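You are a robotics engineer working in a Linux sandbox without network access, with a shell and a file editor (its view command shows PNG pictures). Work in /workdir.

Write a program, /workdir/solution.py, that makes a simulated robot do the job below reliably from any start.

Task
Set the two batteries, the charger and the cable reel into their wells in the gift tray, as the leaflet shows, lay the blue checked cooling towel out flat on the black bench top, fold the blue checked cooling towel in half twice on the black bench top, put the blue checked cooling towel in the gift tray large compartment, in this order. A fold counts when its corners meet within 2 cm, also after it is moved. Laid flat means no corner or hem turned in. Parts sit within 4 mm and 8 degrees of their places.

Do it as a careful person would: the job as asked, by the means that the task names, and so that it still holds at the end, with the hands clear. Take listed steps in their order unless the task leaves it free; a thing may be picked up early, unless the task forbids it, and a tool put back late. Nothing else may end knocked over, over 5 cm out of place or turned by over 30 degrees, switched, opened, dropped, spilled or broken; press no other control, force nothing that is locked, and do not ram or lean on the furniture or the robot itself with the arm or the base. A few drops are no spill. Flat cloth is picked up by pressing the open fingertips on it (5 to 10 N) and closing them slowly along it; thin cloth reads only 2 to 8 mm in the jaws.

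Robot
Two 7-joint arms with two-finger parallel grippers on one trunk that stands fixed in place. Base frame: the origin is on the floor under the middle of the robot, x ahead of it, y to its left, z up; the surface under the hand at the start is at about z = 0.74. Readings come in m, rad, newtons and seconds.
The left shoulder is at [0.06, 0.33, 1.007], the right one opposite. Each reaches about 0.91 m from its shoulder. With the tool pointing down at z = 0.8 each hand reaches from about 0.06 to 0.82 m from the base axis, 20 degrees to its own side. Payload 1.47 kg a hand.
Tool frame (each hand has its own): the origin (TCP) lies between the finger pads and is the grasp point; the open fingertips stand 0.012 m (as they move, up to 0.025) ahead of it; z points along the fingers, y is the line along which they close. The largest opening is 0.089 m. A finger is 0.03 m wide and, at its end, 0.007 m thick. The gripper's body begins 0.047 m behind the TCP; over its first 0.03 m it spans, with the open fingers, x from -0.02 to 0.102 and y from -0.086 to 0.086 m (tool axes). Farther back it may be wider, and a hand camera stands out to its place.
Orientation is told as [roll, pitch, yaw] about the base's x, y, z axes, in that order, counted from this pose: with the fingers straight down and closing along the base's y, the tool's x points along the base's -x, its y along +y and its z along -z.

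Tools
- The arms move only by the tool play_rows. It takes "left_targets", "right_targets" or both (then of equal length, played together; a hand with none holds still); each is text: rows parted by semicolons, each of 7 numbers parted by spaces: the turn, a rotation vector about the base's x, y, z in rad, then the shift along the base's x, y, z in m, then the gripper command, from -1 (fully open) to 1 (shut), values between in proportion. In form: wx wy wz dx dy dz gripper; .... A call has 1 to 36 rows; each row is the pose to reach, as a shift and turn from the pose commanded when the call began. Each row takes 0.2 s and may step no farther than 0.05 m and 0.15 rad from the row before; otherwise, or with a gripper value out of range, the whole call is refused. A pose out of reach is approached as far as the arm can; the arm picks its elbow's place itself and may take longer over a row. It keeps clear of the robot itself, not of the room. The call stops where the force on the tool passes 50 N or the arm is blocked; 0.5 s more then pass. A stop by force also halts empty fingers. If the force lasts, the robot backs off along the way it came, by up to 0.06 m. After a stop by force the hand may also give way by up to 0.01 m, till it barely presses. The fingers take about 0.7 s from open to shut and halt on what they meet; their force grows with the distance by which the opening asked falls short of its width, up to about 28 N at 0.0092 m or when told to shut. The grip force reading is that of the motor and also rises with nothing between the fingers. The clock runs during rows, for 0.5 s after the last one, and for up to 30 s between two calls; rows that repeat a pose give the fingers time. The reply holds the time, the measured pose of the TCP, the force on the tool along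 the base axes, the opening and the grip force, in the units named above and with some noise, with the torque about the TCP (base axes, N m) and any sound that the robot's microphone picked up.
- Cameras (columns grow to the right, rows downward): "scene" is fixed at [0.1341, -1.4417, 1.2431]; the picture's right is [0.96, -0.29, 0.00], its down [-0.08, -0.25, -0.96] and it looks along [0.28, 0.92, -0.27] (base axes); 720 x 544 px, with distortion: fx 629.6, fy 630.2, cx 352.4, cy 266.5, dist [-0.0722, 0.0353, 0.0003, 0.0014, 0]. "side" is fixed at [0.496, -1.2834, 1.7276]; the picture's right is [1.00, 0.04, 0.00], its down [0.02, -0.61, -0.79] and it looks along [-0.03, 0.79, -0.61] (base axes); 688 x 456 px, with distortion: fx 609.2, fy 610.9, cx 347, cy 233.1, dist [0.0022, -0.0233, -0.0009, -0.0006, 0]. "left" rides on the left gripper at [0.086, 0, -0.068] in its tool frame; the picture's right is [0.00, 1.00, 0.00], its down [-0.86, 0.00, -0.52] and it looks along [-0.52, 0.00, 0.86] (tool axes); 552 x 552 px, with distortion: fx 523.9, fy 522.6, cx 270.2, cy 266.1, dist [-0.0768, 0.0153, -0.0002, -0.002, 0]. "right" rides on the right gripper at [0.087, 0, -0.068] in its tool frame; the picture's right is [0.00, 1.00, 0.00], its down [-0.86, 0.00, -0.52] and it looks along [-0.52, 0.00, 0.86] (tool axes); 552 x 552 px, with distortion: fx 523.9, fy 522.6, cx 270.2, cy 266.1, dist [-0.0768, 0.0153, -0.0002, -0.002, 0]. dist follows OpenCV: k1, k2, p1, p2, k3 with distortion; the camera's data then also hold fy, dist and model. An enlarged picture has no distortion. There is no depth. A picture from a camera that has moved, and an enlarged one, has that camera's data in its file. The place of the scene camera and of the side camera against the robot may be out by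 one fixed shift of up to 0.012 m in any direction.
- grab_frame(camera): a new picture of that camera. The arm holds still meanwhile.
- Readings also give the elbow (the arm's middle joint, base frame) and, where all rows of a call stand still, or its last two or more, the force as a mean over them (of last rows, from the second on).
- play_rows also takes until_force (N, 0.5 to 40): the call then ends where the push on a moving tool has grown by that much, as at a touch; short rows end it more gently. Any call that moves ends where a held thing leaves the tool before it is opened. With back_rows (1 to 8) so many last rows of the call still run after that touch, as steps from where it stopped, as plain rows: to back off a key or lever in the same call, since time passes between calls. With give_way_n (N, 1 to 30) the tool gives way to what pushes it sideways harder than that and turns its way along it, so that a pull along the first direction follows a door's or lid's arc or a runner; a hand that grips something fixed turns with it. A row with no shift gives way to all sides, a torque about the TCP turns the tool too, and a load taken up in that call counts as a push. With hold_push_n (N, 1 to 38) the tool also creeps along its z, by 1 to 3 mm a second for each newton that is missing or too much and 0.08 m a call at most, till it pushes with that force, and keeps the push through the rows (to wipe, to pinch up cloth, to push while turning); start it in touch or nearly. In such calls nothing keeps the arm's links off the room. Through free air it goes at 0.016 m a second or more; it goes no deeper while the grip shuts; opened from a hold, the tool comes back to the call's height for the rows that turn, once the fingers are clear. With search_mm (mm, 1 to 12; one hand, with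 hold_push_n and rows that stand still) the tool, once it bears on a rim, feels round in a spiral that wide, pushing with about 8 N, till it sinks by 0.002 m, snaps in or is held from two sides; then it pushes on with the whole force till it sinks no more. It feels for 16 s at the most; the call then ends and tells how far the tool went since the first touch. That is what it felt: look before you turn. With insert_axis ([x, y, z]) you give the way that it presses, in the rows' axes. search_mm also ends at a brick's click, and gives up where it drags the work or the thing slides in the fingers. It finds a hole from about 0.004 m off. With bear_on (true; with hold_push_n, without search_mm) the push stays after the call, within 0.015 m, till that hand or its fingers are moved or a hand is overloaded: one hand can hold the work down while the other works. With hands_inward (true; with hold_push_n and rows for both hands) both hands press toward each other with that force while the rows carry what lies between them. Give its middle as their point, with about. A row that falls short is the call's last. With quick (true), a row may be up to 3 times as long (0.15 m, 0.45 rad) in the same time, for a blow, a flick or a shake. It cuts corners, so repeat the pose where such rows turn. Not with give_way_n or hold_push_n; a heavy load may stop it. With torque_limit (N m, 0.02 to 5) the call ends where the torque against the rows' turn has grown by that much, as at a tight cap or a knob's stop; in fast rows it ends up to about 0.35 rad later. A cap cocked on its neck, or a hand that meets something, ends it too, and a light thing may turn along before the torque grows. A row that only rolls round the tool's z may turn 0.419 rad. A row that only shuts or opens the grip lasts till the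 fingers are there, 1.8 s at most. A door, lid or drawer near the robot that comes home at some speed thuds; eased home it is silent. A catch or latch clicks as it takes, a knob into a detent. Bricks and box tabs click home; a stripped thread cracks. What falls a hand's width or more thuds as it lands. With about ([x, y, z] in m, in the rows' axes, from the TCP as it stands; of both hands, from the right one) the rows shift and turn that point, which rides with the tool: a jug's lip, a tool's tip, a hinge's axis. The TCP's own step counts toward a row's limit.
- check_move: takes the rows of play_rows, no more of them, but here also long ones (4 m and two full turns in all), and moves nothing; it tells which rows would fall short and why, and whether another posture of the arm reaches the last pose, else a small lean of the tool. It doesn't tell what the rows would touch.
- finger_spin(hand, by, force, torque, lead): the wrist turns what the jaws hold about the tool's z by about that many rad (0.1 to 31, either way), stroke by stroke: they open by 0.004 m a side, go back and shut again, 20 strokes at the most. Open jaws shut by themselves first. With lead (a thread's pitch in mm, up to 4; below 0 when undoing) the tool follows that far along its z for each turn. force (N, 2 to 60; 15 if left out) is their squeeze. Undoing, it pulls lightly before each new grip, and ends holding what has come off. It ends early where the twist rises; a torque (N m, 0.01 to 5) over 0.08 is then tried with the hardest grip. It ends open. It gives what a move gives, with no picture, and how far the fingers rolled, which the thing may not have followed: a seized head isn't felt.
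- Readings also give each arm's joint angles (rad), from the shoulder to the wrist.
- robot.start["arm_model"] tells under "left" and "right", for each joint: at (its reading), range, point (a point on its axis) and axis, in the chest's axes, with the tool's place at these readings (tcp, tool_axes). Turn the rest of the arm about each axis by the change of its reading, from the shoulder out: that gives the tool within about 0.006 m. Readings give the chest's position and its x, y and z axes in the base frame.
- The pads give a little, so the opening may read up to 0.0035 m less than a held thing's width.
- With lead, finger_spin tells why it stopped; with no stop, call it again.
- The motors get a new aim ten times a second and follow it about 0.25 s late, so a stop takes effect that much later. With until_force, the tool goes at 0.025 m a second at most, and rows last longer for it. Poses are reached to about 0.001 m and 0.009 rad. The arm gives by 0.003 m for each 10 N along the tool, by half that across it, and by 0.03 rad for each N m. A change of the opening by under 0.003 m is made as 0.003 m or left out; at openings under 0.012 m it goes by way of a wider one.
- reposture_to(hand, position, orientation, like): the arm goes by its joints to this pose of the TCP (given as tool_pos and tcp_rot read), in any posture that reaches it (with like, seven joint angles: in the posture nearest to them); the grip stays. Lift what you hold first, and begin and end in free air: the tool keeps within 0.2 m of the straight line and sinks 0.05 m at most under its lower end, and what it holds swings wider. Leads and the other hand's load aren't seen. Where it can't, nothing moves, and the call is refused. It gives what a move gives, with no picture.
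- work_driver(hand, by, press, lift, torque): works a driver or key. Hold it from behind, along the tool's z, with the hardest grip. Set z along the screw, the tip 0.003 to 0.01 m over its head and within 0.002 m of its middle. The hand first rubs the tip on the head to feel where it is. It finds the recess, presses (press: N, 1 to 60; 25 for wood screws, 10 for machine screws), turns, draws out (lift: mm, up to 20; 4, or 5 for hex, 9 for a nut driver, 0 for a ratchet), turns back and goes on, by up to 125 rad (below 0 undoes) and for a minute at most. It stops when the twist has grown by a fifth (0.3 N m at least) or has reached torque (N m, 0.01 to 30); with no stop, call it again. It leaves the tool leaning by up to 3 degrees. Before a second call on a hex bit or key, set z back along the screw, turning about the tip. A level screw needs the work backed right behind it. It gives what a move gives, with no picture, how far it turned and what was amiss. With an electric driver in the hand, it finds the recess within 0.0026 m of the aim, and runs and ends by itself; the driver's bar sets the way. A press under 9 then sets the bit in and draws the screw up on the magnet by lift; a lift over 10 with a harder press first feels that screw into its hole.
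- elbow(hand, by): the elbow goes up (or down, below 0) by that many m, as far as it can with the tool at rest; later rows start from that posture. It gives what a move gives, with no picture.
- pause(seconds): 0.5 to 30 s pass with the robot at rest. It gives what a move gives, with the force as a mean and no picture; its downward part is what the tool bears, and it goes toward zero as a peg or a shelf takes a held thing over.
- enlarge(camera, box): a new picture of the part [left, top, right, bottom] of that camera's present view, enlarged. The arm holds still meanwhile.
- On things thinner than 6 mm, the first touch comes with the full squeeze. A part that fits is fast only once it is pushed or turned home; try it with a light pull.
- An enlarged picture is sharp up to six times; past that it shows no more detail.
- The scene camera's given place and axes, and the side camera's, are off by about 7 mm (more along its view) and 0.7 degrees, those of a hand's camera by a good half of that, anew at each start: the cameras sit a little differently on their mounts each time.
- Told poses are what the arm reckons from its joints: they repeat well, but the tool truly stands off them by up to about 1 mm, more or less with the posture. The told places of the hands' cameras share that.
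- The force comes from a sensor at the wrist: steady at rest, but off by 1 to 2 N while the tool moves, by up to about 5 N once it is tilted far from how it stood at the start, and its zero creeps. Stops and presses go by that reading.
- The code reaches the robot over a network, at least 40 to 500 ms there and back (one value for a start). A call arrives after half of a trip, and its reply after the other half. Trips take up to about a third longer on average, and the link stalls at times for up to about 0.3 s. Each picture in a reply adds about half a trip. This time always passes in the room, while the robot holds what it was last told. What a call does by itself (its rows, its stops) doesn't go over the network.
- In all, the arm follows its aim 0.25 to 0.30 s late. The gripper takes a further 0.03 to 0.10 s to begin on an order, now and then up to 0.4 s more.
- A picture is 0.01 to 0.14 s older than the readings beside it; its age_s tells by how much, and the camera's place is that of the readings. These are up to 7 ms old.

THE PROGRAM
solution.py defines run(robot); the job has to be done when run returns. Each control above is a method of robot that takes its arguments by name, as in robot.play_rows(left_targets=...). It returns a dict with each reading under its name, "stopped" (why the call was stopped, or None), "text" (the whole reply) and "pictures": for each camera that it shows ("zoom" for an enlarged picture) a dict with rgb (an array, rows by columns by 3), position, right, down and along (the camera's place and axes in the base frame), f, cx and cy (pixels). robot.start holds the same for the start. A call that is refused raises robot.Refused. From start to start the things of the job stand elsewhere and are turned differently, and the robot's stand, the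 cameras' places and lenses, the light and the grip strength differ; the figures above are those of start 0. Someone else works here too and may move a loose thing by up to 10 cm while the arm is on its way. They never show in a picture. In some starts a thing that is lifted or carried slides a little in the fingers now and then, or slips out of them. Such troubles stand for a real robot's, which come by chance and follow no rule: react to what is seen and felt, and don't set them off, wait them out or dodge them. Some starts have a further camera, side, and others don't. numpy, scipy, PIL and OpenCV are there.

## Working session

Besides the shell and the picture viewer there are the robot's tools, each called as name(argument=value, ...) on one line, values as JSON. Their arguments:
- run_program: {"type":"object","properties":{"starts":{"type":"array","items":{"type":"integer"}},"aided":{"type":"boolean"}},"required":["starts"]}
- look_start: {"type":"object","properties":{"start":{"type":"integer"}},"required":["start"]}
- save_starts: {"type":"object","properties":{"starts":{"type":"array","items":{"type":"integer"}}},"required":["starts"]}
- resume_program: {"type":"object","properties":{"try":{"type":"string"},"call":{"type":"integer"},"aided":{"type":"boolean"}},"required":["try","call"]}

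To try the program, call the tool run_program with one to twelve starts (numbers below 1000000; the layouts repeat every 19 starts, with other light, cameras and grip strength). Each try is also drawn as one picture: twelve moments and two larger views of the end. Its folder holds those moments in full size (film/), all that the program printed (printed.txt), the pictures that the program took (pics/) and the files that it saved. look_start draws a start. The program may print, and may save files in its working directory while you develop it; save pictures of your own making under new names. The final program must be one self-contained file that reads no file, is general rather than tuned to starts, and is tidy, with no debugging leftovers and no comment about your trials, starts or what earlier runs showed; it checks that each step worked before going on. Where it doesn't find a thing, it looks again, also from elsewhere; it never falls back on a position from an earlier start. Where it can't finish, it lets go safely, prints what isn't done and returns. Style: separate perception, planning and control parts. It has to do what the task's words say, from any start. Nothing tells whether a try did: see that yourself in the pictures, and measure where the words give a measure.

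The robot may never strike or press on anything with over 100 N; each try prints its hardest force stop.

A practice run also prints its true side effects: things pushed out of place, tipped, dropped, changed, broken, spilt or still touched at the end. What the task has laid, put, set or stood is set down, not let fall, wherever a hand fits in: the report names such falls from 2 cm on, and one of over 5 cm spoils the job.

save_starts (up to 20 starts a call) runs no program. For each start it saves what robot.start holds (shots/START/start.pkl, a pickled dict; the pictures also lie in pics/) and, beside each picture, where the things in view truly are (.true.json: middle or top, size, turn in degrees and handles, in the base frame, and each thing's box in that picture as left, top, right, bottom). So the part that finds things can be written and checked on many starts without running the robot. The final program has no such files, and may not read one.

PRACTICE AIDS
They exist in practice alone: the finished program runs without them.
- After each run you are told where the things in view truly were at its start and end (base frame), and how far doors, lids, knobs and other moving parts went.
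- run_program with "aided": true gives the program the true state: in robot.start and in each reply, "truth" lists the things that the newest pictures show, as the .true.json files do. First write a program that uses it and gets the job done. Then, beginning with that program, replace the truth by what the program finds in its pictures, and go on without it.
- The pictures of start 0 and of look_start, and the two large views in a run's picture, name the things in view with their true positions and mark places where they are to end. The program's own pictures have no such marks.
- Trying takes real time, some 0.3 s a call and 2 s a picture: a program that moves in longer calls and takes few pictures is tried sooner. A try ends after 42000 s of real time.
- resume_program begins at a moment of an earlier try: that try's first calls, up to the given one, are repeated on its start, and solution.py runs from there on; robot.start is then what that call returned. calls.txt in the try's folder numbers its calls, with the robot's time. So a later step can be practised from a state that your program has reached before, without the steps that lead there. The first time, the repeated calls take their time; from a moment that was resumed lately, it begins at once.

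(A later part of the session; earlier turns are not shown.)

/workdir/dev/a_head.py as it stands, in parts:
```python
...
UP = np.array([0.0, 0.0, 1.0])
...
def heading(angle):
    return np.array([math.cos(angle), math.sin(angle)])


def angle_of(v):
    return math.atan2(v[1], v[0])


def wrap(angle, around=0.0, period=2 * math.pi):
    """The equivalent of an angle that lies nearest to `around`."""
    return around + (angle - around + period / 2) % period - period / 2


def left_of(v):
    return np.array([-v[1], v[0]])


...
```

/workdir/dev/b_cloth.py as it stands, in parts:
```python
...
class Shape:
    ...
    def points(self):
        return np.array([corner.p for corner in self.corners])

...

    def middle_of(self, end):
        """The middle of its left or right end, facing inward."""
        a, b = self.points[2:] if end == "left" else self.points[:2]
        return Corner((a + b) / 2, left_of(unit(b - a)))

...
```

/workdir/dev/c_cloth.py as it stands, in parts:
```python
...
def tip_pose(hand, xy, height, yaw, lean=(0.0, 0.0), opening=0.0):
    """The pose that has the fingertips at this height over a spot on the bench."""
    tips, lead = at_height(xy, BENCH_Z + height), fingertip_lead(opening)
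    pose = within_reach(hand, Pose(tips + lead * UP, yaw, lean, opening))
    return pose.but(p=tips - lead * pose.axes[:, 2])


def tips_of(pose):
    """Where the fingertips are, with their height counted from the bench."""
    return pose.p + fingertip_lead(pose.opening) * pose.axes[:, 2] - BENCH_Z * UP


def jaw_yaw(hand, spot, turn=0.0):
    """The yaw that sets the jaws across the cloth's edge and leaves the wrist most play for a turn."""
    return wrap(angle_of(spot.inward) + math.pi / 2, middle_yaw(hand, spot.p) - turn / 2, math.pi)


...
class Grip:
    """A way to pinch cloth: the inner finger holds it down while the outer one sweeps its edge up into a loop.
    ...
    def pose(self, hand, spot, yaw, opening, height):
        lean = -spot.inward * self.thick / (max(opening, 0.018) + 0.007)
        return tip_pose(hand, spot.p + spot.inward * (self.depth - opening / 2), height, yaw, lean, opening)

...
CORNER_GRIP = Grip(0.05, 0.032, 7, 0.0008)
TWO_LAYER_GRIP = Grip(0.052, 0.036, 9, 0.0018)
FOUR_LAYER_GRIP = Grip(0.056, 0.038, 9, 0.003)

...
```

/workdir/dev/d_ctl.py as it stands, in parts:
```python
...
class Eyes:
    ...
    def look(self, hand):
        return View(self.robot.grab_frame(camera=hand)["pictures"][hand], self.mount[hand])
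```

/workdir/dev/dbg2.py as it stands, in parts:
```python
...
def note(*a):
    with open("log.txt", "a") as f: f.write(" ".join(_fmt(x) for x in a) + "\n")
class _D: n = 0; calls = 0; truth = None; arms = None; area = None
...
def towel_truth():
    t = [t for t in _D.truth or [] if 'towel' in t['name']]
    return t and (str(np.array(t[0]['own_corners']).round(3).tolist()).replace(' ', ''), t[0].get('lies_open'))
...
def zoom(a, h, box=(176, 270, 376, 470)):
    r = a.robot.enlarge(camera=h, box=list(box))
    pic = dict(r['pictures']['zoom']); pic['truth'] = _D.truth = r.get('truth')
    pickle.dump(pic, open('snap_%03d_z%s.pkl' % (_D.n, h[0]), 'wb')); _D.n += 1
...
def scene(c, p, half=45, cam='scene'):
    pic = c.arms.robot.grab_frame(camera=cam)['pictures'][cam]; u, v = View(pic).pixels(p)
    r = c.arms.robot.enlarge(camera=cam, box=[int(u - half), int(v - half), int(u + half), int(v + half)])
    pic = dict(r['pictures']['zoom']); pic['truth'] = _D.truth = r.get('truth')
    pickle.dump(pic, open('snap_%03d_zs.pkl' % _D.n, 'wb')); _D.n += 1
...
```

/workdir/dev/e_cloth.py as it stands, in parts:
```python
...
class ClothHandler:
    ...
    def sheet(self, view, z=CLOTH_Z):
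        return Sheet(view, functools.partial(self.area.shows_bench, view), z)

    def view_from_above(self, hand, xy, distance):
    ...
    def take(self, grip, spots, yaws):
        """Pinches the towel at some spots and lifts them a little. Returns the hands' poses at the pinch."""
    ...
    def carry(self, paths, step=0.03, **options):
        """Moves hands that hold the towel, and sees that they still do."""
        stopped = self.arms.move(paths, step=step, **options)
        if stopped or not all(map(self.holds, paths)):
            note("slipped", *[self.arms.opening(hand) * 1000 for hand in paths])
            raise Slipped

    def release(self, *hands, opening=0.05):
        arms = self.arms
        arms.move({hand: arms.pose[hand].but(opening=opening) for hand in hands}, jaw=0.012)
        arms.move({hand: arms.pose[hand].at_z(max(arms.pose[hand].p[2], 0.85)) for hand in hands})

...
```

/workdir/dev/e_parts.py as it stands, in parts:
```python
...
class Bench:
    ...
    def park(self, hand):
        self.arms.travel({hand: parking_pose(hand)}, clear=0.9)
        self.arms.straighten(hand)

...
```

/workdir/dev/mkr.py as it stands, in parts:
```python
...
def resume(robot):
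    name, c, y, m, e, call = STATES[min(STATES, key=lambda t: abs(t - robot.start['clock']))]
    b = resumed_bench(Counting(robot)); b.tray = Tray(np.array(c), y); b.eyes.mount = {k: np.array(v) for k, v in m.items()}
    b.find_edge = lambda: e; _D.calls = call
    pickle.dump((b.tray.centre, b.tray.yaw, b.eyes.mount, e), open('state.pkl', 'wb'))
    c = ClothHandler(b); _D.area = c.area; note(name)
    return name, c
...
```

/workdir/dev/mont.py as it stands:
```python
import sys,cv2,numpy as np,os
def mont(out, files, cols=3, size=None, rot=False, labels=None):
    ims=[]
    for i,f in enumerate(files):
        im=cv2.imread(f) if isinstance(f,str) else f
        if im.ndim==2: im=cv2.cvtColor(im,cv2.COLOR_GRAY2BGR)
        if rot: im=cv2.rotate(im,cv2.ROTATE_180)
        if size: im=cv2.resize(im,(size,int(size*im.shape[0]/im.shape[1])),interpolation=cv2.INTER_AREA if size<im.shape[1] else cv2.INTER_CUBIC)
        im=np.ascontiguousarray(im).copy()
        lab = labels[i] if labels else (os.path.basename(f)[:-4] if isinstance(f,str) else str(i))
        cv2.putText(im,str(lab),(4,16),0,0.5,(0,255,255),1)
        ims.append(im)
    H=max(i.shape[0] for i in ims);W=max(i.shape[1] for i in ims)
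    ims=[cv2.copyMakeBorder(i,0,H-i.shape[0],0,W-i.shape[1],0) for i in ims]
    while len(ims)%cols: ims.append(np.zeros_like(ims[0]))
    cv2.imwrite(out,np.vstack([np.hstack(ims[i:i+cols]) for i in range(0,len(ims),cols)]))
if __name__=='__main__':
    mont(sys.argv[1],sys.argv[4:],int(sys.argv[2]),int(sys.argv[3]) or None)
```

```bash
cd /workdir/dev; cat e_cloth.py dbg2.py x5.py x7.py x8.py mk.sh mkr.py lg.sh
```

```text
# ---------------------------------------------------------------- the job: handling cloth

class Slipped(Exception):
    """The towel is not where the hands expect it."""


class ClothHandler:
    """Sees, pinches, carries and releases the towel."""

    def __init__(self, bench):
        self.bench, self.arms, self.eyes = bench, bench.arms, bench.eyes
        self.area = WorkArea(bench.find_edge(), bench.tray)
        self.last_seen = self.area.centre + [0.1, 0.15]
        self.facing = {}

    def sheet(self, view, z=CLOTH_Z):
        return Sheet(view, functools.partial(self.area.shows_bench, view), z)

    def view_from_above(self, hand, xy, distance):
        target = at_height(xy, BENCH_Z)
        yaws = SIDE[hand] * math.pi * np.array([0.5, 1.5, 1.0])
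        poses = [viewpoint(hand, target, distance, yaw, self.bench.tray, tilt=0.45) for yaw in yaws]
        pose = next(filter(None, poses), None)
        if pose:
            self.arms.approach({hand: pose})
        return self.sheet(self.eyes.look(hand))

    def survey(self, distance=0.52):
        """The whole towel as seen from above; it is searched for where it is not in its last place."""
        self.bench.park("right")
        shifts = itertools.product((0.0, 0.25), (0.0, 0.3, -0.3))
        for xy in [self.last_seen] + [self.area.centre + shift for shift in shifts]:
            for _ in range(3):
                sheet = self.view_from_above("left", xy, distance)
                if sheet.area < 0.003:
                    break
                aim, xy = xy, (sheet.outline.min(axis=0) + sheet.outline.max(axis=0)) / 2
                if np.linalg.norm(xy - aim) < 0.05:
                    break
            if sheet.area > 0.003:
                self.last_seen = xy
                return sheet
        raise Unfinished("the towel was not found")

    def hover_over(self, grip, spots, yaws):
        """Brings open hands over spots on the towel's edge and returns these as seen from there."""
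        self.arms.approach({hand: grip.start(hand, spot, yaws[hand]).shifted(0.075 * UP).but(opening=FULL_OPENING)
                            for hand, spot in spots.items()})
        seen = {}
        for hand, spot in spots.items():
            sheet = self.sheet(self.eyes.look(hand))
            if not len(sheet.outline) or np.linalg.norm(sheet.outline - spot.p, axis=1).min() > 0.022:
                raise Slipped
            seen[hand] = next((new for new in sheet.corners if new.score > 0.4 and new.gap_to(spot) < 0.015
                               and new.inward @ spot.inward > 0.9), spot)
            note("hover", hand, _D.n - 1, spot.p, (seen[hand].p - spot.p) * 1000, seen[hand].blunt * 1000, seen[hand].score)
        return seen

    def press_on(self, grip, spots, yaws):
        """Sets the open fingertips down and tips each hand until both its fingers bear.

        Returns the grips as they then are, by hand."""
        arms, grips = self.arms, dict.fromkeys(spots, grip)
        starts = {hand: grip.start(hand, spot, yaws[hand]) for hand, spot in spots.items()}
        arms.move({hand: pose.shifted(0.02 * UP) for hand, pose in starts.items()}, step=0.02, settle=2)
        unloaded = {hand: arms.load(hand) for hand in spots}
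        arms.move(starts, step=0.01)
        for _ in range(7):
            arms.move({hand: grips[hand].pose(hand, spot, yaws[hand], grip.opening, tips_of(arms.pose[hand])[2])
                       for hand, spot in spots.items()}, settle=3, hold_push_n=grip.push)
            levers = {hand: bearing_point(arms.load(hand) - unloaded[hand], arms.pose[hand]) @ spot.inward
                      for hand, spot in spots.items()}
            note("  touch", *[(grips[h].thick * 1000, tips_of(arms.pose[h])[2] * 1000, (arms.load(h) - unloaded[h])[2], levers[h] * 1000) for h in spots])
            uneven = [hand for hand in spots if not -0.002 < levers[hand] < 0.016]
            if not uneven:
                break
            grips.update({hand: grips[hand].levelled(levers[hand]) for hand in uneven})
        return grips

    def take(self, grip, spots, yaws):
        """Pinches the towel at some spots and lifts them a little. Returns the hands' poses at the pinch."""
        arms = self.arms
        spots = self.hover_over(grip, spots, yaws)
        grips = self.press_on(grip, spots, yaws)
        arms.move({hand: grips[hand].closing(hand, spot, yaws[hand], tips_of(arms.pose[hand])[2])
                   for hand, spot in spots.items()}, hold_push_n=grip.push)
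        arms.move({hand: arms.pose[hand].shifted(0.002 * UP) for hand in spots})
        arms.move({hand: arms.pose[hand].but(opening=0.0) for hand in spots})
        note("pinched", *[arms.opening(hand) * 1000 for hand in spots])
        pinched = {hand: arms.pose[hand] for hand in spots}
        self.carry({hand: tip_pose(hand, tips_of(pose) + at_height(spots[hand].inward * 0.003, 0.0), 0.02, pose.yaw)
                    for hand, pose in pinched.items()})
        self.facing.update({hand: yaws[hand] - angle_of(spot.inward) for hand, spot in spots.items()})
        return pinched

    def yaw_for(self, hand, inner):
        """The yaw that has a hand's inner finger on the given side."""
        return wrap(inner + self.facing[hand], middle_yaw(hand, self.area.centre))

    def holds(self, hand):
        return self.arms.pose[hand].opening == 0 and self.arms.opening(hand) > 0.0004

    def carry(self, paths, step=0.03, **options):
        """Moves hands that hold the towel, and sees that they still do."""
        stopped = self.arms.move(paths, step=step, **options)
        if stopped or not all(map(self.holds, paths)):
            note("slipped", *[self.arms.opening(hand) * 1000 for hand in paths])
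            raise Slipped

    def release(self, *hands, opening=0.05):
        arms = self.arms
        arms.move({hand: arms.pose[hand].but(opening=opening) for hand in hands}, jaw=0.012)
        arms.move({hand: arms.pose[hand].at_z(max(arms.pose[hand].p[2], 0.85)) for hand in hands})

    def put_down(self):
        """Lays whatever the hands still hold down in the work area and lets it go."""
        arms, area = self.arms, self.area
        holding = list(filter(self.holds, HANDS))
        for hand in set(HANDS) - set(holding[:1]):
            self.release(hand)
            self.bench.park(hand)
        for hand in holding[:1]:
            now = arms.pose[hand]
            line = laying_line(area.centre - [0.06, 0.0], area.centre + [0.14, 0.0], 0.2)
            stations = [(now.p[:2], HANGING), (line[0][0], HANGING), *line]
            arms.move({hand: [tip_pose(hand, xy, max(height, 0.03), now.yaw) for xy, height in stations]}, step=0.03)
            self.release(hand)
            self.last_seen = area.centre

    def stroke(self, corners, layers=1):
        """Brushes outward over corners with closed fingers, just clear of the cloth, to turn their tips back out."""
        start, end = ({hand: tip_pose(hand, corner.p + corner.inward * depth, 0.0015 + 0.002 * layers,
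                                      jaw_yaw(hand, corner))
                       for hand, corner in corners.items()} for depth in (0.045, -0.02))
        self.arms.approach({hand: pose.shifted(0.03 * UP) for hand, pose in start.items()})
        self.arms.move(as_paths([start, end]), step=0.01)
        self.arms.move({hand: pose.at_z(0.84) for hand, pose in end.items()})


# ---------------------------------------------------------------- the job: laying the towel out flat

class Spreader:
    """Gets two corners of a long edge into the hands and lays the towel out from them."""

    def __init__(self, cloth):
        self.cloth, self.arms, self.area = cloth, cloth.arms, cloth.area

    def lay_flat(self):
        """Returns the towel's shape once it lies flat in the work area."""
        stroked = False
        for _ in range(LAPS):
            sheet = self.cloth.survey()
            shape = sheet.shape
            if shape and shape.misfit(TOWEL_SHORT, TOWEL_LONG) < 0.012 and shape.ragged < 0.009:
                doubtful = [corner for corner in shape.corners if corner.blunt > (0.0105 if stroked else 0.006)]
                if not doubtful and np.linalg.norm(shape.points.mean(axis=0) - self.area.centre) < 0.05:
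                    return shape
                if doubtful and not stroked:
                    for corner in doubtful:
                        self.cloth.stroke({"left" if corner.p[1] > shape.points[:, 1].mean() else "right": corner})
                    stroked = True
                    continue
            stroked = False
            try:
                corners = near_corners(sheet, self.area)
                if corners:
                    self.turn_over(corners)
                else:
                    self.untangle(sheet)
            except Slipped:
                self.cloth.put_down()
        raise Unfinished("the towel does not lie flat")

    def draw_taut(self, xy, inner):
        """Lifts the towel clear in both hands and draws them apart. Returns their distance and their yaws."""
        arms, cloth, height = self.arms, self.cloth, TOWEL_SHORT + 0.05
        apart = (arms.pose["left"].p - arms.pose["right"].p)[:2]
        span = min(np.linalg.norm(apart) - 0.02, 0.42)
        yaws = {hand: cloth.yaw_for(hand, inner[hand]) for hand in HANDS}
        closer = at_height(unit(apart) * 0.012, 0.0)
        cloth.carry({hand: within_reach(hand, arms.pose[hand].at_z(0.92).shifted(-SIDE[hand] * closer)) for hand in HANDS})
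        cloth.carry(side_by_side(xy, height, span - 0.025, yaws), settle=2)
        slack = arms.force("right")[1] - arms.force("left")[1]
        while span < HANGING:
            cloth.carry(side_by_side(xy, height, span, yaws), settle=2)
            note("  span", span, arms.force("right")[1] - arms.force("left")[1] - slack)
            if arms.force("right")[1] - arms.force("left")[1] - slack > 1.0:
                break
            span += 0.008
        return span - 0.008, yaws

    def lay_out(self, left_inner):
        """Lays the towel down from the corners in both hands. False, with both held, if they are no neighbours."""
        area, cloth = self.area, self.cloth
        span, yaws = self.draw_taut((area.edge + 0.1, area.middle), {"left": left_inner, "right": -math.pi / 4})
        if span > 0.39:
            return False
        line = laying_line(np.array([area.edge - 0.015, area.middle]), np.array([area.far - 0.02, area.middle]), 0.275)
        cloth.carry(as_paths([side_by_side(xy, height, span, yaws) for xy, height in line]))
        cloth.release(*HANDS)
        cloth.last_seen = area.centre
        return True

    def turn_over(self, corners):
        """Takes the near corners and lays the towel out anew, face down, with these at the far side."""
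        self.cloth.take(CORNER_GRIP, corners, {hand: leading_yaw(hand, corner) for hand, corner in corners.items()})
        if not self.lay_out(math.pi / 4):
            raise Slipped

    def lay_triangle(self):
        """Lays the towel down folded along the diagonal that the hands hold, which shows its other two corners."""
        area, y = self.area, max(self.area.right + 0.29, 0.05)
        span, yaws = self.draw_taut((area.edge + 0.1, y), {"left": -math.pi / 2, "right": math.pi / 2})
        line = laying_line(np.array([area.edge + 0.03, y]), np.array([area.edge + 0.3, y]), 0.23)
        self.cloth.carry(as_paths([side_by_side(xy, max(height, 0.012), span, yaws) for xy, height in line]))

    def untangle(self, sheet):
        """Hangs the towel from one corner, which shows another. With no corner to be seen, any tip will do."""
        cloth, area = self.cloth, self.area
        corner = next((c for c in sheet.corners if c.score > 1.0 and can_pinch("left", c, area.tray)), None)
        middle = sheet.outline.mean(axis=0)
        tips = sorted(sheet.outline[::10], key=lambda p: -np.linalg.norm(p - middle))
        first = corner or next(tip for tip in map(sheet.tip_at, tips) if can_pinch("left", tip, area.tray))
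        note("first", bool(corner))
        cloth.take(CORNER_GRIP, {"left": first}, {"left": leading_yaw("left", first)})
        self.trail()
        if corner:
            self.take_second_corner()
        else:
            cloth.release("left")

    def trail(self):
        """Hangs the towel from the left hand and lays it down lengthwise, its far end toward the right hand."""
        now, area, yaw = self.arms.pose["left"], self.area, self.cloth.yaw_for("left", -math.pi / 2)
        start = np.array([area.edge + 0.2, max(area.right + 0.08, -0.12)])
        line = laying_line(start, start + [0.0, HANGING], HANGING - 0.04)
        self.cloth.carry({"left": [tip_pose("left", now.p[:2], 0.2, now.yaw), tip_pose("left", (start[0], now.p[1]), 0.45, yaw)]
                          + [tip_pose("left", xy, max(height, 0.02), yaw) for xy, height in line]})
        self.cloth.last_seen = start + [0.0, HANGING / 2]

    def take_second_corner(self):
        """With one corner in the left hand, the right takes corners until the two hold a long edge."""
        cloth, arms = self.cloth, self.arms
        for _ in range(3):
            held = arms.pose["left"].p[:2]
            sheet = cloth.view_from_above("right", (self.area.edge + 0.17, held[1] - 0.31), 0.46)
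            if not len(sheet.outline):
                raise Slipped
            note("second", _D.n - 1, [(c.score, np.linalg.norm(c.p - held)) for c in sheet.corners if c.score > 0.3], *(towel_truth() or []))
            neighbour = next((c for c in sheet.corners if c.score > 0.8 and 0.325 < np.linalg.norm(c.p - held) < 0.39
                              and c.inward @ heading(angle_of(held - c.p) - math.pi / 4) > 0.9
                              and can_pinch("right", c, self.area.tray)), None)
            if neighbour:
                cloth.take(CORNER_GRIP, {"right": neighbour}, {"right": leading_yaw("right", neighbour)})
                if self.lay_out(math.pi / 4 if lies_on_top(sheet, neighbour) else -0.75 * math.pi):
                    return
            else:
                tip = sheet.tip_farthest_from(held)
                cloth.take(CORNER_GRIP, {"right": tip}, {"right": jaw_yaw("right", tip)})
            self.lay_triangle()
            cloth.release("right")
        cloth.release("left")


# ---------------------------------------------------------------- the job: folding and packing the towel

class Folder:
    """Folds the flat towel twice and puts it in the tray."""

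    def __init__(self, cloth):
        self.cloth, self.arms, self.area = cloth, cloth.arms, cloth.area

    def fold_lengthwise(self, shape):
        """Takes the far corners onto the near ones."""
        near_right, far_right, far_left, near_left = shape.corners
        spots, targets = {"left": far_left, "right": far_right}, {"left": near_left, "right": near_right}
        turns = {hand: -SIDE[hand] * math.pi / 2 for hand in HANDS}
        starts = self.cloth.take(CORNER_GRIP, spots, {hand: jaw_yaw(hand, spots[hand], turns[hand]) for hand in HANDS})
        self.cloth.carry({hand: fold_arc(hand, starts[hand], target.p + target.inward * FOLD1, turns[hand],
                                         np.zeros(2), 0.1, 0.012) for hand, target in targets.items()}, step=0.02)
        self.cloth.release(*HANDS, opening=0.04)
        peek(self.cloth, "released")
        self.cloth.stroke(targets, layers=2)
        self.cloth.last_seen = (shape.points.mean(axis=0) + (near_left.p + near_right.p) / 2) / 2
        return self.cloth.survey(0.45).shape

    def fold_across(self, shape):
        """Takes the left end, both layers of it, onto the right end."""
        spot, target = shape.middle_of("left"), shape.middle_of("right")
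        start = self.cloth.take(TWO_LAYER_GRIP, {"left": spot}, {"left": jaw_yaw("left", spot)})["left"]
        turn = wrap(angle_of(-target.inward) - angle_of(spot.inward))
        self.cloth.carry({"left": fold_arc("left", start, target.p + FOLD2 * target.inward, turn,
                                           -0.3 * target.inward, 0.09, 0.02)}, step=0.025)
        self.cloth.release("left", opening=0.04)
        self.cloth.last_seen = (shape.points.mean(axis=0) + target.p) / 2
        return self.cloth.survey(0.35).shape

    def put_in_tray(self, shape):
        """Hangs the folded towel from its open end and lays it in the large compartment, toward the robot."""
        cloth, bench, spot = self.cloth, self.cloth.bench, shape.middle_of("right")
        bench.park("left")
        bench.locate_tray()
        tray = bench.tray
        start = cloth.take(FOUR_LAYER_GRIP, {"right": spot}, {"right": jaw_yaw("right", spot, -math.pi / 2)})["right"]
        zoom(self.arms, "right", (76, 130, 476, 530))
        origin, yaw = tips_of(start)[:2], start.yaw + wrap(tray.yaw - angle_of(spot.inward))
        path = [tip_pose("right", origin + spot.inward * ahead, height, start.yaw) for ahead, height in ((0.05, 0.11), (0.14, 0.18), (0.16, 0.23))]
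        along = heading(tray.yaw)
        end = tray.points([-0.068, 0.049, 0.0])[:2]
        cloth.carry({"right": path + [tip_pose("right", end + 0.18 * along, 0.22, yaw)]}, step=0.025, settle=3)
        scene(cloth, self.arms.pose["right"].p - 0.11 * UP, 70)
        cloth.carry({"right": [tip_pose("right", end + ahead * along, height, yaw, -tip * along) for ahead, height, tip in (
            (0.18, 0.175, 0.0), (0.13, 0.135, 0.2), (0.06, 0.085, 0.3), (0.015, 0.045, 0.3), (0.0, 0.022, 0.3))]}, step=0.02)
        cloth.release("right", opening=0.04)
        cloth.view_from_above("right", tray.points([0.0, 0.049, 0.0])[:2], 0.33)
        note("packed", _D.n - 1, tray.centre, *(towel_truth() or []))
LAPS, FOLD1, FOLD2 = 5, 0.03, 0.04


# ---- debug layer (not in the final file)
import time, pickle
T0 = time.time()
np.set_printoptions(precision=3, suppress=True, linewidth=200)
def _fmt(x):
    if isinstance(x, (float, np.floating)): return "%.3f" % x
    if isinstance(x, (tuple, list)): return "(" + " ".join(_fmt(v) for v in x) + ")"
    return str(x)
def note(*a):
    with open("log.txt", "a") as f: f.write(" ".join(_fmt(x) for x in a) + "\n")
class _D: n = 0; calls = 0; truth = None; arms = None; area = None
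_take0 = Arms._take
def _take(s, r): _D.arms = s; _take0(s, r)
Arms._take = _take
_move0 = Arms.move
def _move(s, paths, **k):
    r = _move0(s, paths, **k)
    for h, p in paths.items():
        g = p if isinstance(p, Pose) else list(p)[-1]
        if not r and 'hold_push_n' not in k and (np.linalg.norm(g.p - s.pose[h].p) > 0.009 or g.turn_to(s.pose[h]) > 0.05):
            note('SHORT', h, g.p, g.yaw, g.lean, s.pose[h].p, s.pose[h].yaw, s.pose[h].lean, s.reading[h + '_joint angles'])
    if r and 'changed by as much' not in r: note('STOP', r, s.reading['clock'], *[s.pose[h].p for h in paths])
    return r
Arms.move = _move
def _look(s, hand):
    r = s.robot.grab_frame(camera=hand)
    pic = dict(r['pictures'][hand]); pic['truth'] = _D.truth = r.get('truth'); pic['mount'] = s.mount[hand]
    if _D.area: pic['area'] = (_D.area.edge, _D.area.tray.centre, _D.area.tray.yaw)
    pic['pose'] = {h: vars(p) for h, p in _D.arms.pose.items()}
    pickle.dump(pic, open('snap_%03d_%s.pkl' % (_D.n, hand), 'wb')); _D.n += 1
    return View(pic, s.mount[hand])
Eyes.look = _look
def trace(cls, *names):
    for name in names:
        def wrapped(*a, _f=getattr(cls, name), _n=name, **k):
            r = _f(*a, **k)
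            d = (r.p, r.yaw, r.misfit * 1000) if isinstance(r, Part) else r if isinstance(r, (bool, float, type(None), np.bool_)) else type(r).__name__
            note('<', _n, 'snap', _D.n, 't %.0f real %.0f' % (_D.arms.reading['clock'], time.time() - T0), d)
            return r
        setattr(cls, name, wrapped)
_fm = fit_mount
def fit_mount(s):
    m, e = _fm(s); note('mount', s[0][1].kind.name, (m * 1000).round(1), e.round(1)); return m, e
trace(Bench, 'get_to_know')
trace(PartSetter, 'try_to_set')
def check_held(e, tray, old, o):
    ts = [t for t in _D.truth or [] if e.kind.name in t['name']]
    t = min(ts, key=lambda t: np.linalg.norm(t['centre'] - e.p), default=None)
    note('held', e.kind.name[:3], _D.n - 1, t and ((t['centre'] - e.p) * 1000).round(1), t and t['tilt'], 'o', o, 'tray', ((tray.centre - old.centre) * 1000).round(1), tray.quality)
STILL = 1.0
def towel_truth():
    t = [t for t in _D.truth or [] if 'towel' in t['name']]
    return t and (str(np.array(t[0]['own_corners']).round(3).tolist()).replace(' ', ''), t[0].get('lies_open'))
def resumed_bench(robot):
    """Rebuilds the program's state at a resumed moment from /workdir/dev/state."""
    b = Bench(robot)
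    for h, sg in (('left', 1), ('right', -1)):
        j = robot.start[h + '_joint angles']
        b.arms.pose[h].yaw = wrap(b.arms.pose[h].yaw, angle_of(wrist_offset(h, b.arms.pose[h])) + sg * (math.pi + j[6]))
        if b.arms.opening(h) < 0.012 and robot.start[h + '_grip_force'] > 10: b.arms.pose[h].opening = 0.
    return b
trace(ClothHandler, 'stroke')
trace(Spreader, 'lay_out', 'lay_triangle', 'trail')
_sv = ClothHandler.survey
def _survey(s, *a, **k):
    _D.area = s.area
    r = _sv(s, *a, **k); sh = r.shape
    note('survey', _D.n - 1, 'call', _D.calls, r.area / TOWEL_LONG / TOWEL_SHORT, sh and ((sh.sides * 1000).round(), round(sh.ragged * 1000), [round(c.blunt * 1000) for c in sh.corners]), *(towel_truth() or [])); return r
ClothHandler.survey = _survey
def zoom(a, h, box=(176, 270, 376, 470)):
    r = a.robot.enlarge(camera=h, box=list(box))
    pic = dict(r['pictures']['zoom']); pic['truth'] = _D.truth = r.get('truth')
    pickle.dump(pic, open('snap_%03d_z%s.pkl' % (_D.n, h[0]), 'wb')); _D.n += 1
def peek(cloth, tag, hand='left'):
    cloth.eyes.look(hand); note(tag, _D.n - 1, *(towel_truth() or []), *[(tips_of(cloth.arms.pose[h]), cloth.arms.force(h)) for h in HANDS if cloth.holds(h)])
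class Counting:
    def __init__(s, robot): s._r = robot
    def __getattr__(s, n):
        v = getattr(s._r, n)
        if n in ('start', 'Refused'): return v
        def f(**k):
            _D.calls += 1; return v(**k)
        return f
def scene(c, p, half=45, cam='scene'):
    pic = c.arms.robot.grab_frame(camera=cam)['pictures'][cam]; u, v = View(pic).pixels(p)
    r = c.arms.robot.enlarge(camera=cam, box=[int(u - half), int(v - half), int(u + half), int(v + half)])
    pic = dict(r['pictures']['zoom']); pic['truth'] = _D.truth = r.get('truth')
    pickle.dump(pic, open('snap_%03d_zs.pkl' % _D.n, 'wb')); _D.n += 1
_tr0 = Arms.travel
def _travel(s, goals, clear=0.0):
    j0 = {h: s.reading[h + '_joint angles'] for h in goals}
    r = _tr0(s, goals, clear)
    for h in goals:
        j = s.reading[h + '_joint angles']
        if JOINTS and (abs(j[2]) > 0.7 or abs(j[4]) > 0.7): note('J', h, s.pose[h].p, s.pose[h].yaw, np.round(j0[h][:6], 1), np.round(j[:6], 1))
    return r
Arms.travel = _travel
JOINTS = False
def run(robot):
    b = Bench(Counting(robot)); c = None
    try:
        b.get_to_know()
        PartSetter(b).set_all()
        c = ClothHandler(b); note('edge', c.area.edge, c.area.middle)
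        pickle.dump((b.tray.centre, b.tray.yaw, b.eyes.mount, c.area.edge), open('state.pkl', 'wb'))
        shape = Spreader(c).lay_flat()
        f = Folder(c)
        for step in (f.fold_lengthwise, f.fold_across, f.put_in_tray):
            if shape is None: break
            note('==', step.__name__)
            shape = step(shape)
    except (Unfinished, Slipped) as e:
        note('END', repr(e))
        if c: c.survey()
def scoop(c, hand, spot, yaw, w, depth, thick, push, draw):
    a = c.arms
    def at(o, h):
        mid = depth - w / 2 + draw * (w - o) / 2
        return tip_pose(hand, spot.p + spot.inward * mid, h, yaw, -spot.inward * thick / (max(o, 0.018) + 0.007), o)
    a.travel({hand: at(w, 0.04)}, clear=0.86)
    a.move({hand: at(w, 0.005 + thick)}, step=0.02, settle=2); t0 = np.array(a.reading[hand + '_wrist_torque'])
    a.move({hand: a.pose[hand]}, settle=2, hold_push_n=push)
    h = tips_of(a.pose[hand])[2]; note('touch', h * 1000, a.force(hand), 'tq', (np.array(a.reading[hand + '_wrist_torque']) - t0)[:2] @ left_of(spot.inward))
    a.move({hand: [at(o, h) for o in np.linspace(w, 0.01 + thick, 7)[1:]]}, hold_push_n=push)
    zoom(a, hand, (126, 230, 426, 530)); note('closed', a.opening(hand) * 1000, a.force(hand))
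    a.move({hand: a.pose[hand].shifted(0.002 * UP)}); a.move({hand: a.pose[hand].but(opening=0.0)})
    note('pinched', a.opening(hand) * 1000)
    return a.pose[hand]
def run(robot):
    name, c = resume(robot); a = c.arms
    c.last_seen = c.area.centre - [0.07, 0]
    shape = c.survey(0.45).shape
    nr, fr, fl, nl = shape.points
    side, depth, thick, draw, goal_in, rise = V[name]
    spot = Corner(nl + side * unit(fl - nl), left_of(unit(nl - fl))); inward = left_of(unit(fr - nr))
    start = scoop(c, 'left', spot, jaw_yaw('left', spot), depth + 0.015, depth, thick, 10, draw)
    path = fold_arc('left', start, nr + side * unit(fr - nr) + goal_in * inward, 0, -0.3 * inward, rise, 0.02)
    c.carry({'left': path[:1]}, step=0.025); peek(c, 'up')
    c.carry({'left': path[1:3]}, step=0.025); scene(c, a.pose['left'].p - 0.09 * UP, 50)
    c.carry({'left': path[3:]}, step=0.025)
    c.release('left', opening=0.04)
    c.last_seen = (nr + fr) / 2 + inward * 0.1
    c.survey(0.3)
V = {'029s3': (0.074, 0.038, 0.002, 1.0, 0.03, 0.16), '029s18': (0.074, 0.035, 0.002, 1.0, 0.03, 0.09)}
def run(robot):
    name, c = resume(robot); a = c.arms
    c.last_seen = c.area.centre - [0.07, 0]
    shape = c.survey(0.45).shape; f = Folder(c)
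    c.stroke({'left': shape.corners[3], 'right': shape.corners[0]}, 2)
    f.put_in_tray(f.fold_across(c.survey(0.45).shape))
JOINTS = True
#!/bin/bash
cd /workdir/dev; cat a_head.py b_see.py b_tray.py $(ls b_cloth.py 2>/dev/null) c_plan.py $(ls c_cloth.py 2>/dev/null) d_ctl.py e_parts.py $(ls e_cloth.py 2>/dev/null) dbg2.py "$@" > ../solution.py; python3 -m py_compile ../solution.py
"""python3 mkr.py x6.py  -> solution.py with the states of all runs embedded (keyed by tray place + run)"""
import sys,glob,pickle,subprocess,numpy as np
st={}
for a in sys.argv[2:]:
    run,call=a.split(':'); r,s=run.split('s'); d='/workdir/runs/%s_start%s/'%(r,s)
    t=[float(l.split()[1]) for l in open(d+'calls.txt') if l.split()[0]==call][0]
    c,y,m,e=pickle.load(open(d+'state.pkl','rb'))
    st[t]=(run,c.tolist(),float(y),{k:v.tolist() for k,v in m.items()},float(e),int(call))
open('_st.py','w').write('STATES = %r\n'%st+'''
def resume(robot):
    name, c, y, m, e, call = STATES[min(STATES, key=lambda t: abs(t - robot.start['clock']))]
    b = resumed_bench(Counting(robot)); b.tray = Tray(np.array(c), y); b.eyes.mount = {k: np.array(v) for k, v in m.items()}
    b.find_edge = lambda: e; _D.calls = call
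    pickle.dump((b.tray.centre, b.tray.yaw, b.eyes.mount, e), open('state.pkl', 'wb'))
    c = ClothHandler(b); _D.area = c.area; note(name)
    return name, c
''')
subprocess.run(['./mk.sh','_st.py',sys.argv[1]])
#!/bin/bash
# lg.sh GLOB [exclude-regex]
for d in /workdir/runs/$1; do echo "== $(basename $d)"; (grep -q '^edge' $d/log.txt && sed -n '/^edge/,$p' $d/log.txt || cat $d/log.txt) | grep -v "${2:-^  span\|^hover}" | sed 's/0\.\([0-9][0-9][0-9]\)/\1/g' | cut -c1-200; done
```

```bash
cd /workdir/dev; ls ../runs | tail -12; ./lg.sh '03[89]*' '^  span\|^hover\|^J' ; cat raw.py ld.py env.py
```

```text
030_start3
031_start18
032_start3
033_start18
034_start3
035_start18
036_start3
037_start18
038_start3
039_start18
040_start3
041_start18
== 038_start3
029s3
survey 0 call 212 505 ([143. 401. 151. 398.] 11 (0 1 0 9)) [[289,0.09,745],[298,088,746],[294,483,742],[294,466,752]] 500
< stroke snap 1 t 463 real 18 None
survey 1 call 218 508 ([142. 402. 152. 396.] 3 (0 2 0 10)) [[288,0.09,742],[298,087,744],[294,483,742],[286,473,744]] 500
  touch (2.000 970 9.630 12.963)
pinched 7.200
survey 3 call 233 264 ([148. 200. 152. 209.] 3 (10 0 3 4)) [[288,093,741],[297,0.09,742],[312,091,762],[301,0.09,753]] 250
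  touch (4.000 1.806 7.690 -41.931)
pinched 6.400
lifted 7 [[289,098,752],[0.3,099,753],[307,112,779],[299,104,766]] 230 ([361 114 015] [-0.2  0.1  0. ])
packed 9 [ 0.51  -189] [[436,-064,745],[433,-071,745],[411,-0.09,758],[0.42,-0.08,753]] 270
== 039_start18
029s18
survey 0 call 246 504 ([145. 398. 148. 396.] 4 (0 0 1 0)) [[338,-176,756],[342,-183,0.75],[335,212,741],[338,205,743]] 510
SHORT left [0.32  224 0.77 ] 3.928 [0. 0.] [363 0.18  0.77 ] 3.925 [004 001] (-1.049 -1.560 1.539 2.588 1.538 1.581 288)
SHORT right [ 321 -201  0.77 ] -3.930 [0. 0.] [ 0.36  -161  0.77 ] -3.934 [-006  0.   ] (-1.023 -778 1.658 2.604 1.154 869 497)
SHORT left [0.32  224 0.84 ] 3.928 [0. 0.] [0.36  183 774] 3.925 [004 001] (-1.040 -1.557 1.525 2.601 1.524 1.585 284)
SHORT right [ 321 -201  0.84 ] -3.930 [0. 0.] [ 348 -174  793] -3.936 [-006 -001] (-881 -780 1.489 2.669 1.084 915 517)
< stroke snap 1 t 569 real 16 None
survey 1 call 252 504 ([145. 397. 148. 397.] 4 (0 0 2 0)) [[336,-178,751],[342,-184,749],[335,212,741],[338,205,743]] 510
  touch (2.000 1.169 7.900 -3.325)
pinched 6.800
survey 3 call 267 262 ([150. 202. 148. 203.] 1 (6 0 2 0)) [[335,-178,742],[341,-185,741],[334,-181,749],[341,-185,751]] 260
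  touch (4.000 1.797 1330 -19.405)
pinched 6.800
lifted 7 [[337,-168,756],[347,-177,754],[334,-166,774],[339,-166,772]] 240 ([ 406 -156  017] [ 0.   0.4 -0.7])
packed 9 [ 558 -491] [[488,-0.37,746],[484,-375,745],[466,-371,749],[464,-376,749]] 270
from ld import *
ims=[];lab=[]
for a in sys.argv[3:]:
    run,nums=a.split(':'); r,s=run.split('s')
    for n in nums.split(','):
        p=load(glob.glob('/workdir/runs/%s_start%s/snap_%03d_*.pkl'%(r,s,int(n)))[0])
        ims.append(marked(p)); lab.append('%s:%s'%(run,n))
mont('/workdir/v/a.jpg',ims,int(sys.argv[1]),int(sys.argv[2]),labels=lab)
import pickle, glob, numpy as np, cv2, sys
sys.path.insert(0,'/workdir/dev')
from mont import mont
def load(f): return pickle.load(open(f,'rb'))
def proj(pic, P):
    d = np.asarray(P,float) - pic['position']
    z = d @ pic['along']; x = d @ pic['right'] / z; y = d @ pic['down'] / z
    k1, k2, p1, p2, k3 = pic.get('dist', np.zeros(5))
    r2 = x * x + y * y; k = 1 + k1 * r2 + k2 * r2 ** 2 + k3 * r2 ** 3
    xd = x * k + 2 * p1 * x * y + p2 * (r2 + 2 * x * x); yd = y * k + p1 * (r2 + 2 * y * y) + 2 * p2 * x * y
    return np.stack([pic['cx'] + pic['f'] * xd, pic['cy'] + pic.get('fy', pic['f']) * yd],-1)
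def tw(pic):
    t=[t for t in pic.get('truth') or [] if 'towel' in t['name']]
    return t[0] if t else None
def ortho(pic, c, half=0.25, res=0.001, z=0.741):
    n=int(2*half/res); g=(np.arange(n)-n/2+0.5)*res
    X,Y=np.meshgrid(c[0]-g,c[1]-g,indexing='ij')
    uv=proj(pic,np.stack([X,Y,np.full_like(X,z)],-1)).astype(np.float32)
    return cv2.remap(pic['rgb'][...,::-1],uv[...,0],uv[...,1],cv2.INTER_CUBIC)
def marked(pic):
    im=np.ascontiguousarray(pic['rgb'][...,::-1]).copy(); t=tw(pic)
    if t:
        for i,q in enumerate(proj(pic,t['own_corners'])):
            q=tuple(int(np.clip(v,-1e4,1e4)) for v in q); cv2.circle(im,q,4,(0,0,255),1); cv2.putText(im,str(i),(q[0]+4,q[1]-4),0,0.5,(0,0,255),1)
    return im
if __name__=='__main__':
    fs=[f for a in sys.argv[3:] for f in sorted(glob.glob(a))]
    mont('/workdir/v/a.jpg',[marked(load(f)) for f in fs],int(sys.argv[1]),int(sys.argv[2]),labels=[f.split('/')[-2][4:]+' '+f.split('/')[-1][5:-4] for f in fs])
import sys; sys.path.insert(0,'/workdir/dev')
from ld import *
import os,time
for _f in ('a_head','b_see','b_tray','b_cloth','c_plan','c_cloth'):
    if os.path.exists('/workdir/dev/%s.py'%_f): exec(compile(open('/workdir/dev/%s.py'%_f).read(),_f,'exec'))
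np.set_printoptions(precision=4,suppress=True,linewidth=160)
def draw(sh, tw=None, half=None):
    im=np.clip(sh.rgb[...,::-1]*(0.5+0.5*sh.known[...,None]),0,255).astype(np.uint8).copy()
    px=lambda p: tuple(int(round(v)) for v in (np.asarray(p)[:2]-sh.origin)/sh.cell)
    for p,s in zip(sh.outline,sh.sure): cv2.circle(im,px(p),0,(0,255,0) if s else (0,0,255),1)
    if tw:
        for c in tw['own_corners']: cv2.circle(im,px(c),3,(255,0,255),-1)
    for c in sh.corners:
        for d in (heading(angle_of(c.inward)+.785),heading(angle_of(c.inward)-.785)): cv2.line(im,px(c.p),px(c.p+d*.03),(0,160,255),2)
    if sh.shape: cv2.polylines(im,[np.array([px(p) for p in sh.shape.points])],True,(0,0,255),1)
    if len(sh.outline):
        m=(sh.outline.max(0)+sh.outline.min(0))/2; h=int((half or np.ptp(sh.outline,axis=0).max()/2+.03)/sh.cell); cx,cy=px(m)
        im=cv2.copyMakeBorder(im,h,h,h,h,0)[cy:cy+2*h,cx:cx+2*h]
    else: m=sh.origin+340*sh.cell; h=340
    im=cv2.resize(im.transpose(1,0,2)[::-1,::-1],(400,400),interpolation=cv2.INTER_AREA).copy()
    for c in sh.corners:
        q=200-(c.p-m)[::-1]/sh.cell/h*200; cv2.putText(im,'%.2f b%.0f'%(c.score,c.blunt*1000),(int(np.clip(q[0]-30,0,320)),int(np.clip(q[1]-8,30,390))),0,.45,(0,255,255),1)
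    if sh.shape: cv2.putText(im,'%s r%.0f b%s'%((sh.shape.sides*1000).round().astype(int),sh.shape.ragged*1000,[round(c.blunt*1000) for c in sh.shape.corners]),(4,394),0,.45,(255,255,255),1)
    return im
```

```bash
cd /workdir/dev; python3 - <<'E'
import re
s=open('b_cloth.py').read()
s=s.replace('''    def middle_of(self, end):
        """The middle of its left or right end, facing inward."""
        a, b = self.points[2:] if end == "left" else self.points[:2]
''','''    def middle_of(self, side):
        """The middle of a side, facing inward."""
        index = ("right", "far", "left", "near").index(side)
        a, b = self.points[index], self.points[(index + 1) % 4]
''')
open('b_cloth.py','w').write(s)
s=open('e_cloth.py').read()
s=s.replace("if not -0.002 < levers[hand] < 0.016]","if not -0.05 < levers[hand] < 0.012]")
open('e_cloth.py','w').write(s)
s=open('c_cloth.py').read()
s=s.replace("FOUR_LAYER_GRIP = Grip(0.056, 0.038, 9, 0.003)","FOUR_LAYER_GRIP = Grip(0.056, 0.038, 9, 0.004)").replace("Grip(0.052, 0.036, 9, 0.0018)","Grip(0.052, 0.036, 9, 0.002)")
open('c_cloth.py','w').write(s)
s=open('dbg2.py').read()
s=s.replace("""    return t and (str(np.array(t[0]['own_corners']).round(3).tolist()).replace(' ', ''), t[0].get('lies_open'))""",
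"""    if not t: return t
    c = np.array(t[0]['own_corners']); d = np.linalg.norm(c[:, None] - c, axis=2).max()
    return (str(c.round(3).tolist()).replace(' ', ''), t[0].get('lies_open'), 'spread %.0f' % (d * 1000) if d < 0.1 else '')""")
open('dbg2.py','w').write(s)
E
cat > x9.py <<'E'
def transfer(cloth, shape, side, way):
    bench, spot = cloth.bench, shape.middle_of(side); a = cloth.arms
    bench.park("left"); tray = bench.tray
    along = way * left_of(heading(tray.yaw))
    turn = wrap(angle_of(along) - angle_of(spot.inward))
    start = cloth.take(FOUR_LAYER_GRIP, {"right": spot}, {"right": jaw_yaw("right", spot, turn)})["right"]
    zoom(a, "right", (76, 130, 476, 530))
    origin, yaw = tips_of(start)[:2], start.yaw + turn
    path = [tip_pose("right", origin + spot.inward * ahead, height, start.yaw) for ahead, height in ((0.03, 0.08), (0.08, 0.13), (0.1, 0.18))]
    end = tray.points([0.0, 0.049, 0.0])[:2] - 0.04 * along
    cloth.carry({"right": path + [tip_pose("right", end + 0.125 * along, 0.18, yaw)]}, step=0.025, settle=3)
    scene(cloth, a.pose["right"].p - 0.09 * UP, 60)
    cloth.carry({"right": [tip_pose("right", end + ahead * along, height, yaw, -tip * along) for ahead, height, tip in (
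        (0.125, 0.125, 0.0), (0.09, 0.095, 0.2), (0.045, 0.062, 0.3), (0.012, 0.035, 0.3), (0.0, 0.022, 0.3))]}, step=0.02)
    cloth.release("right", opening=0.04)
    cloth.view_from_above("right", tray.points([0.0, 0.049, 0.0])[:2], 0.33)
    note("packed", _D.n - 1, tray.centre, *(towel_truth() or []))
def run(robot):
    name, c = resume(robot); a = c.arms
    shape = c.sheet(c.eyes.look('left')).shape
    transfer(c, shape, *V[name])
V = {'039s18': ('far', 1), '038s3': ('near', 1)}
E
cat ../runs/039_start18/calls.txt | sed -n '1,2p;262,270p' | cut -c1-150; python3 mkr.py x9.py 039s18:267 038s3:233
```

```text
1 5.2 s play_rows
2 7.0 s play_rows
262 598.1 s play_rows
263 600.4 s play_rows
264 601.8 s play_rows
265 603.4 s play_rows
266 607.3 s play_rows
267 607.8 s grab_frame
268 613.4 s play_rows
269 615.9 s play_rows
270 616.3 s grab_frame
```

resume_program(try="039_start18", call=267, aided=true)

```text
start 18: the program ran to its end; ended at 654 s after 24 calls; force stops 0; side effects: none; picture: runs/042_start18/film.png
truly, at the start (base frame, m): gift battery middle [0.581, -0.198, 0.749], turned -75.0 degrees; gift battery middle [0.354, -0.401, 0.749], turned 2.0 degrees; charger middle [0.384, -0.48, 0.751], turned 60.0 degrees; cable reel middle [0.451, -0.26, 0.749], turned 124.0 degrees; blue checked cooling towel middle [0.544, 0.193, 0.755], its own corners [[0.497, 0.253, 0.741], [0.434, 0.2, 0.741], [0.674, 0.188, 0.741], [0.699, 0.255, 0.741]], 31% lying open; black bench top top [0.67, -0.17, 0.74], turned 90.0 degrees; gift tray large compartment top [0.56, -0.441, 0.744], turned -90.0 degrees; gift tray middle [0.56, -0.49, 0.755], turned -90.0 degrees
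truly, at the end (base frame, m): gift battery middle [0.465, -0.589, 0.754], turned 0.0 degrees; gift battery middle [0.506, -0.589, 0.754], turned 0.0 degrees; charger middle [0.566, -0.59, 0.755], turned -90.0 degrees; cable reel middle [0.639, -0.589, 0.753], turned 124.0 degrees; blue checked cooling towel middle [0.549, -0.435, 0.755], its own corners [[0.497, -0.367, 0.747], [0.51, -0.398, 0.745], [0.469, -0.362, 0.749], [0.484, -0.399, 0.745]], 22% lying open; black bench top top [0.67, -0.17, 0.74], turned 90.0 degrees; gift tray large compartment top [0.559, -0.441, 0.744], turned -90.0 degrees; gift tray middle [0.559, -0.49, 0.755], turned -90.0 degrees; leaflet middle [0.878, -0.497, 0.873], turned -86.0 degrees
```

resume_program(try="038_start3", call=233, aided=true)

```text
start 3: the program ran to its end; ended at 546 s after 25 calls; force stops 0; side effects: none; picture: runs/043_start3/film.png
truly, at the start (base frame, m): gift battery middle [0.286, -0.175, 0.749], turned 32.0 degrees; gift battery middle [0.322, -0.037, 0.749], turned 176.0 degrees; charger middle [0.314, -0.354, 0.751], turned 91.0 degrees; cable reel middle [0.31, 0.077, 0.749], turned -21.0 degrees; blue checked cooling towel middle [0.591, 0.446, 0.757], its own corners [[0.529, 0.506, 0.741], [0.492, 0.44, 0.741], [0.719, 0.453, 0.742], [0.753, 0.472, 0.741]], 29% lying open; black bench top top [0.62, 0.13, 0.74], turned 90.0 degrees; gift tray large compartment top [0.51, -0.141, 0.744], turned -90.0 degrees; gift tray middle [0.51, -0.19, 0.755], turned -90.0 degrees; leaflet middle [0.849, -0.127, 0.873], turned -93.0 degrees
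truly, at the end (base frame, m): gift battery middle [0.458, -0.289, 0.754], turned 0.0 degrees; gift battery middle [0.416, -0.288, 0.754], turned 0.0 degrees; charger middle [0.519, -0.288, 0.755], turned -90.0 degrees; cable reel middle [0.59, -0.289, 0.753], turned -55.0 degrees; blue checked cooling towel middle [0.482, -0.103, 0.762], its own corners [[0.567, -0.159, 0.745], [0.367, -0.018, 0.751], [0.598, -0.176, 0.752], [0.579, -0.139, 0.745]], 24% lying open; black bench top top [0.62, 0.13, 0.74], turned 90.0 degrees; gift tray large compartment top [0.51, -0.14, 0.744], turned -90.0 degrees; gift tray middle [0.51, -0.189, 0.755], turned -90.0 degrees; leaflet middle [0.849, -0.127, 0.873], turned -93.0 degrees
```

```bash
cd /workdir/dev; ./lg.sh '04[23]*' '^  span\|^hover\|^J'; ls ../runs/042_start18 ../runs/043_start3; python3 raw.py 3 400 042s18:2,3,4 043s3:2,3,4
```

```text
== 042_start18
039s18
  touch (4.000 1.907 7.320 5.071)
pinched 1800
packed 4 [ 558 -491] [[497,-367,747],[0.51,-398,745],[469,-362,749],[484,-399,745]] 220 spread 55
== 043_start3
038s3
  touch (4.000 1.710 6.310 -27.043)
pinched 24.000
SHORT right [289 184 784] -1.536 [0. 0.] [321 181 788] -1.562 [-042 -0.   ] (1.065 562 051 1.815 -094 749 -403)
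packed 4 [ 509 -189] [[567,-159,745],[367,-018,751],[598,-176,752],[579,-139,745]] 240 
../runs/042_start18:
calls.txt
film
film.png
log.txt
pics
printed.txt
snap_000_left.pkl
snap_001_right.pkl
snap_002_zr.pkl
snap_003_zs.pkl
snap_004_right.pkl
solution.py
state.pkl

../runs/043_start3:
calls.txt
film
film.png
log.txt
pics
printed.txt
snap_000_left.pkl
snap_001_right.pkl
snap_002_zr.pkl
snap_003_zs.pkl
snap_004_right.pkl
solution.py
state.pkl
```

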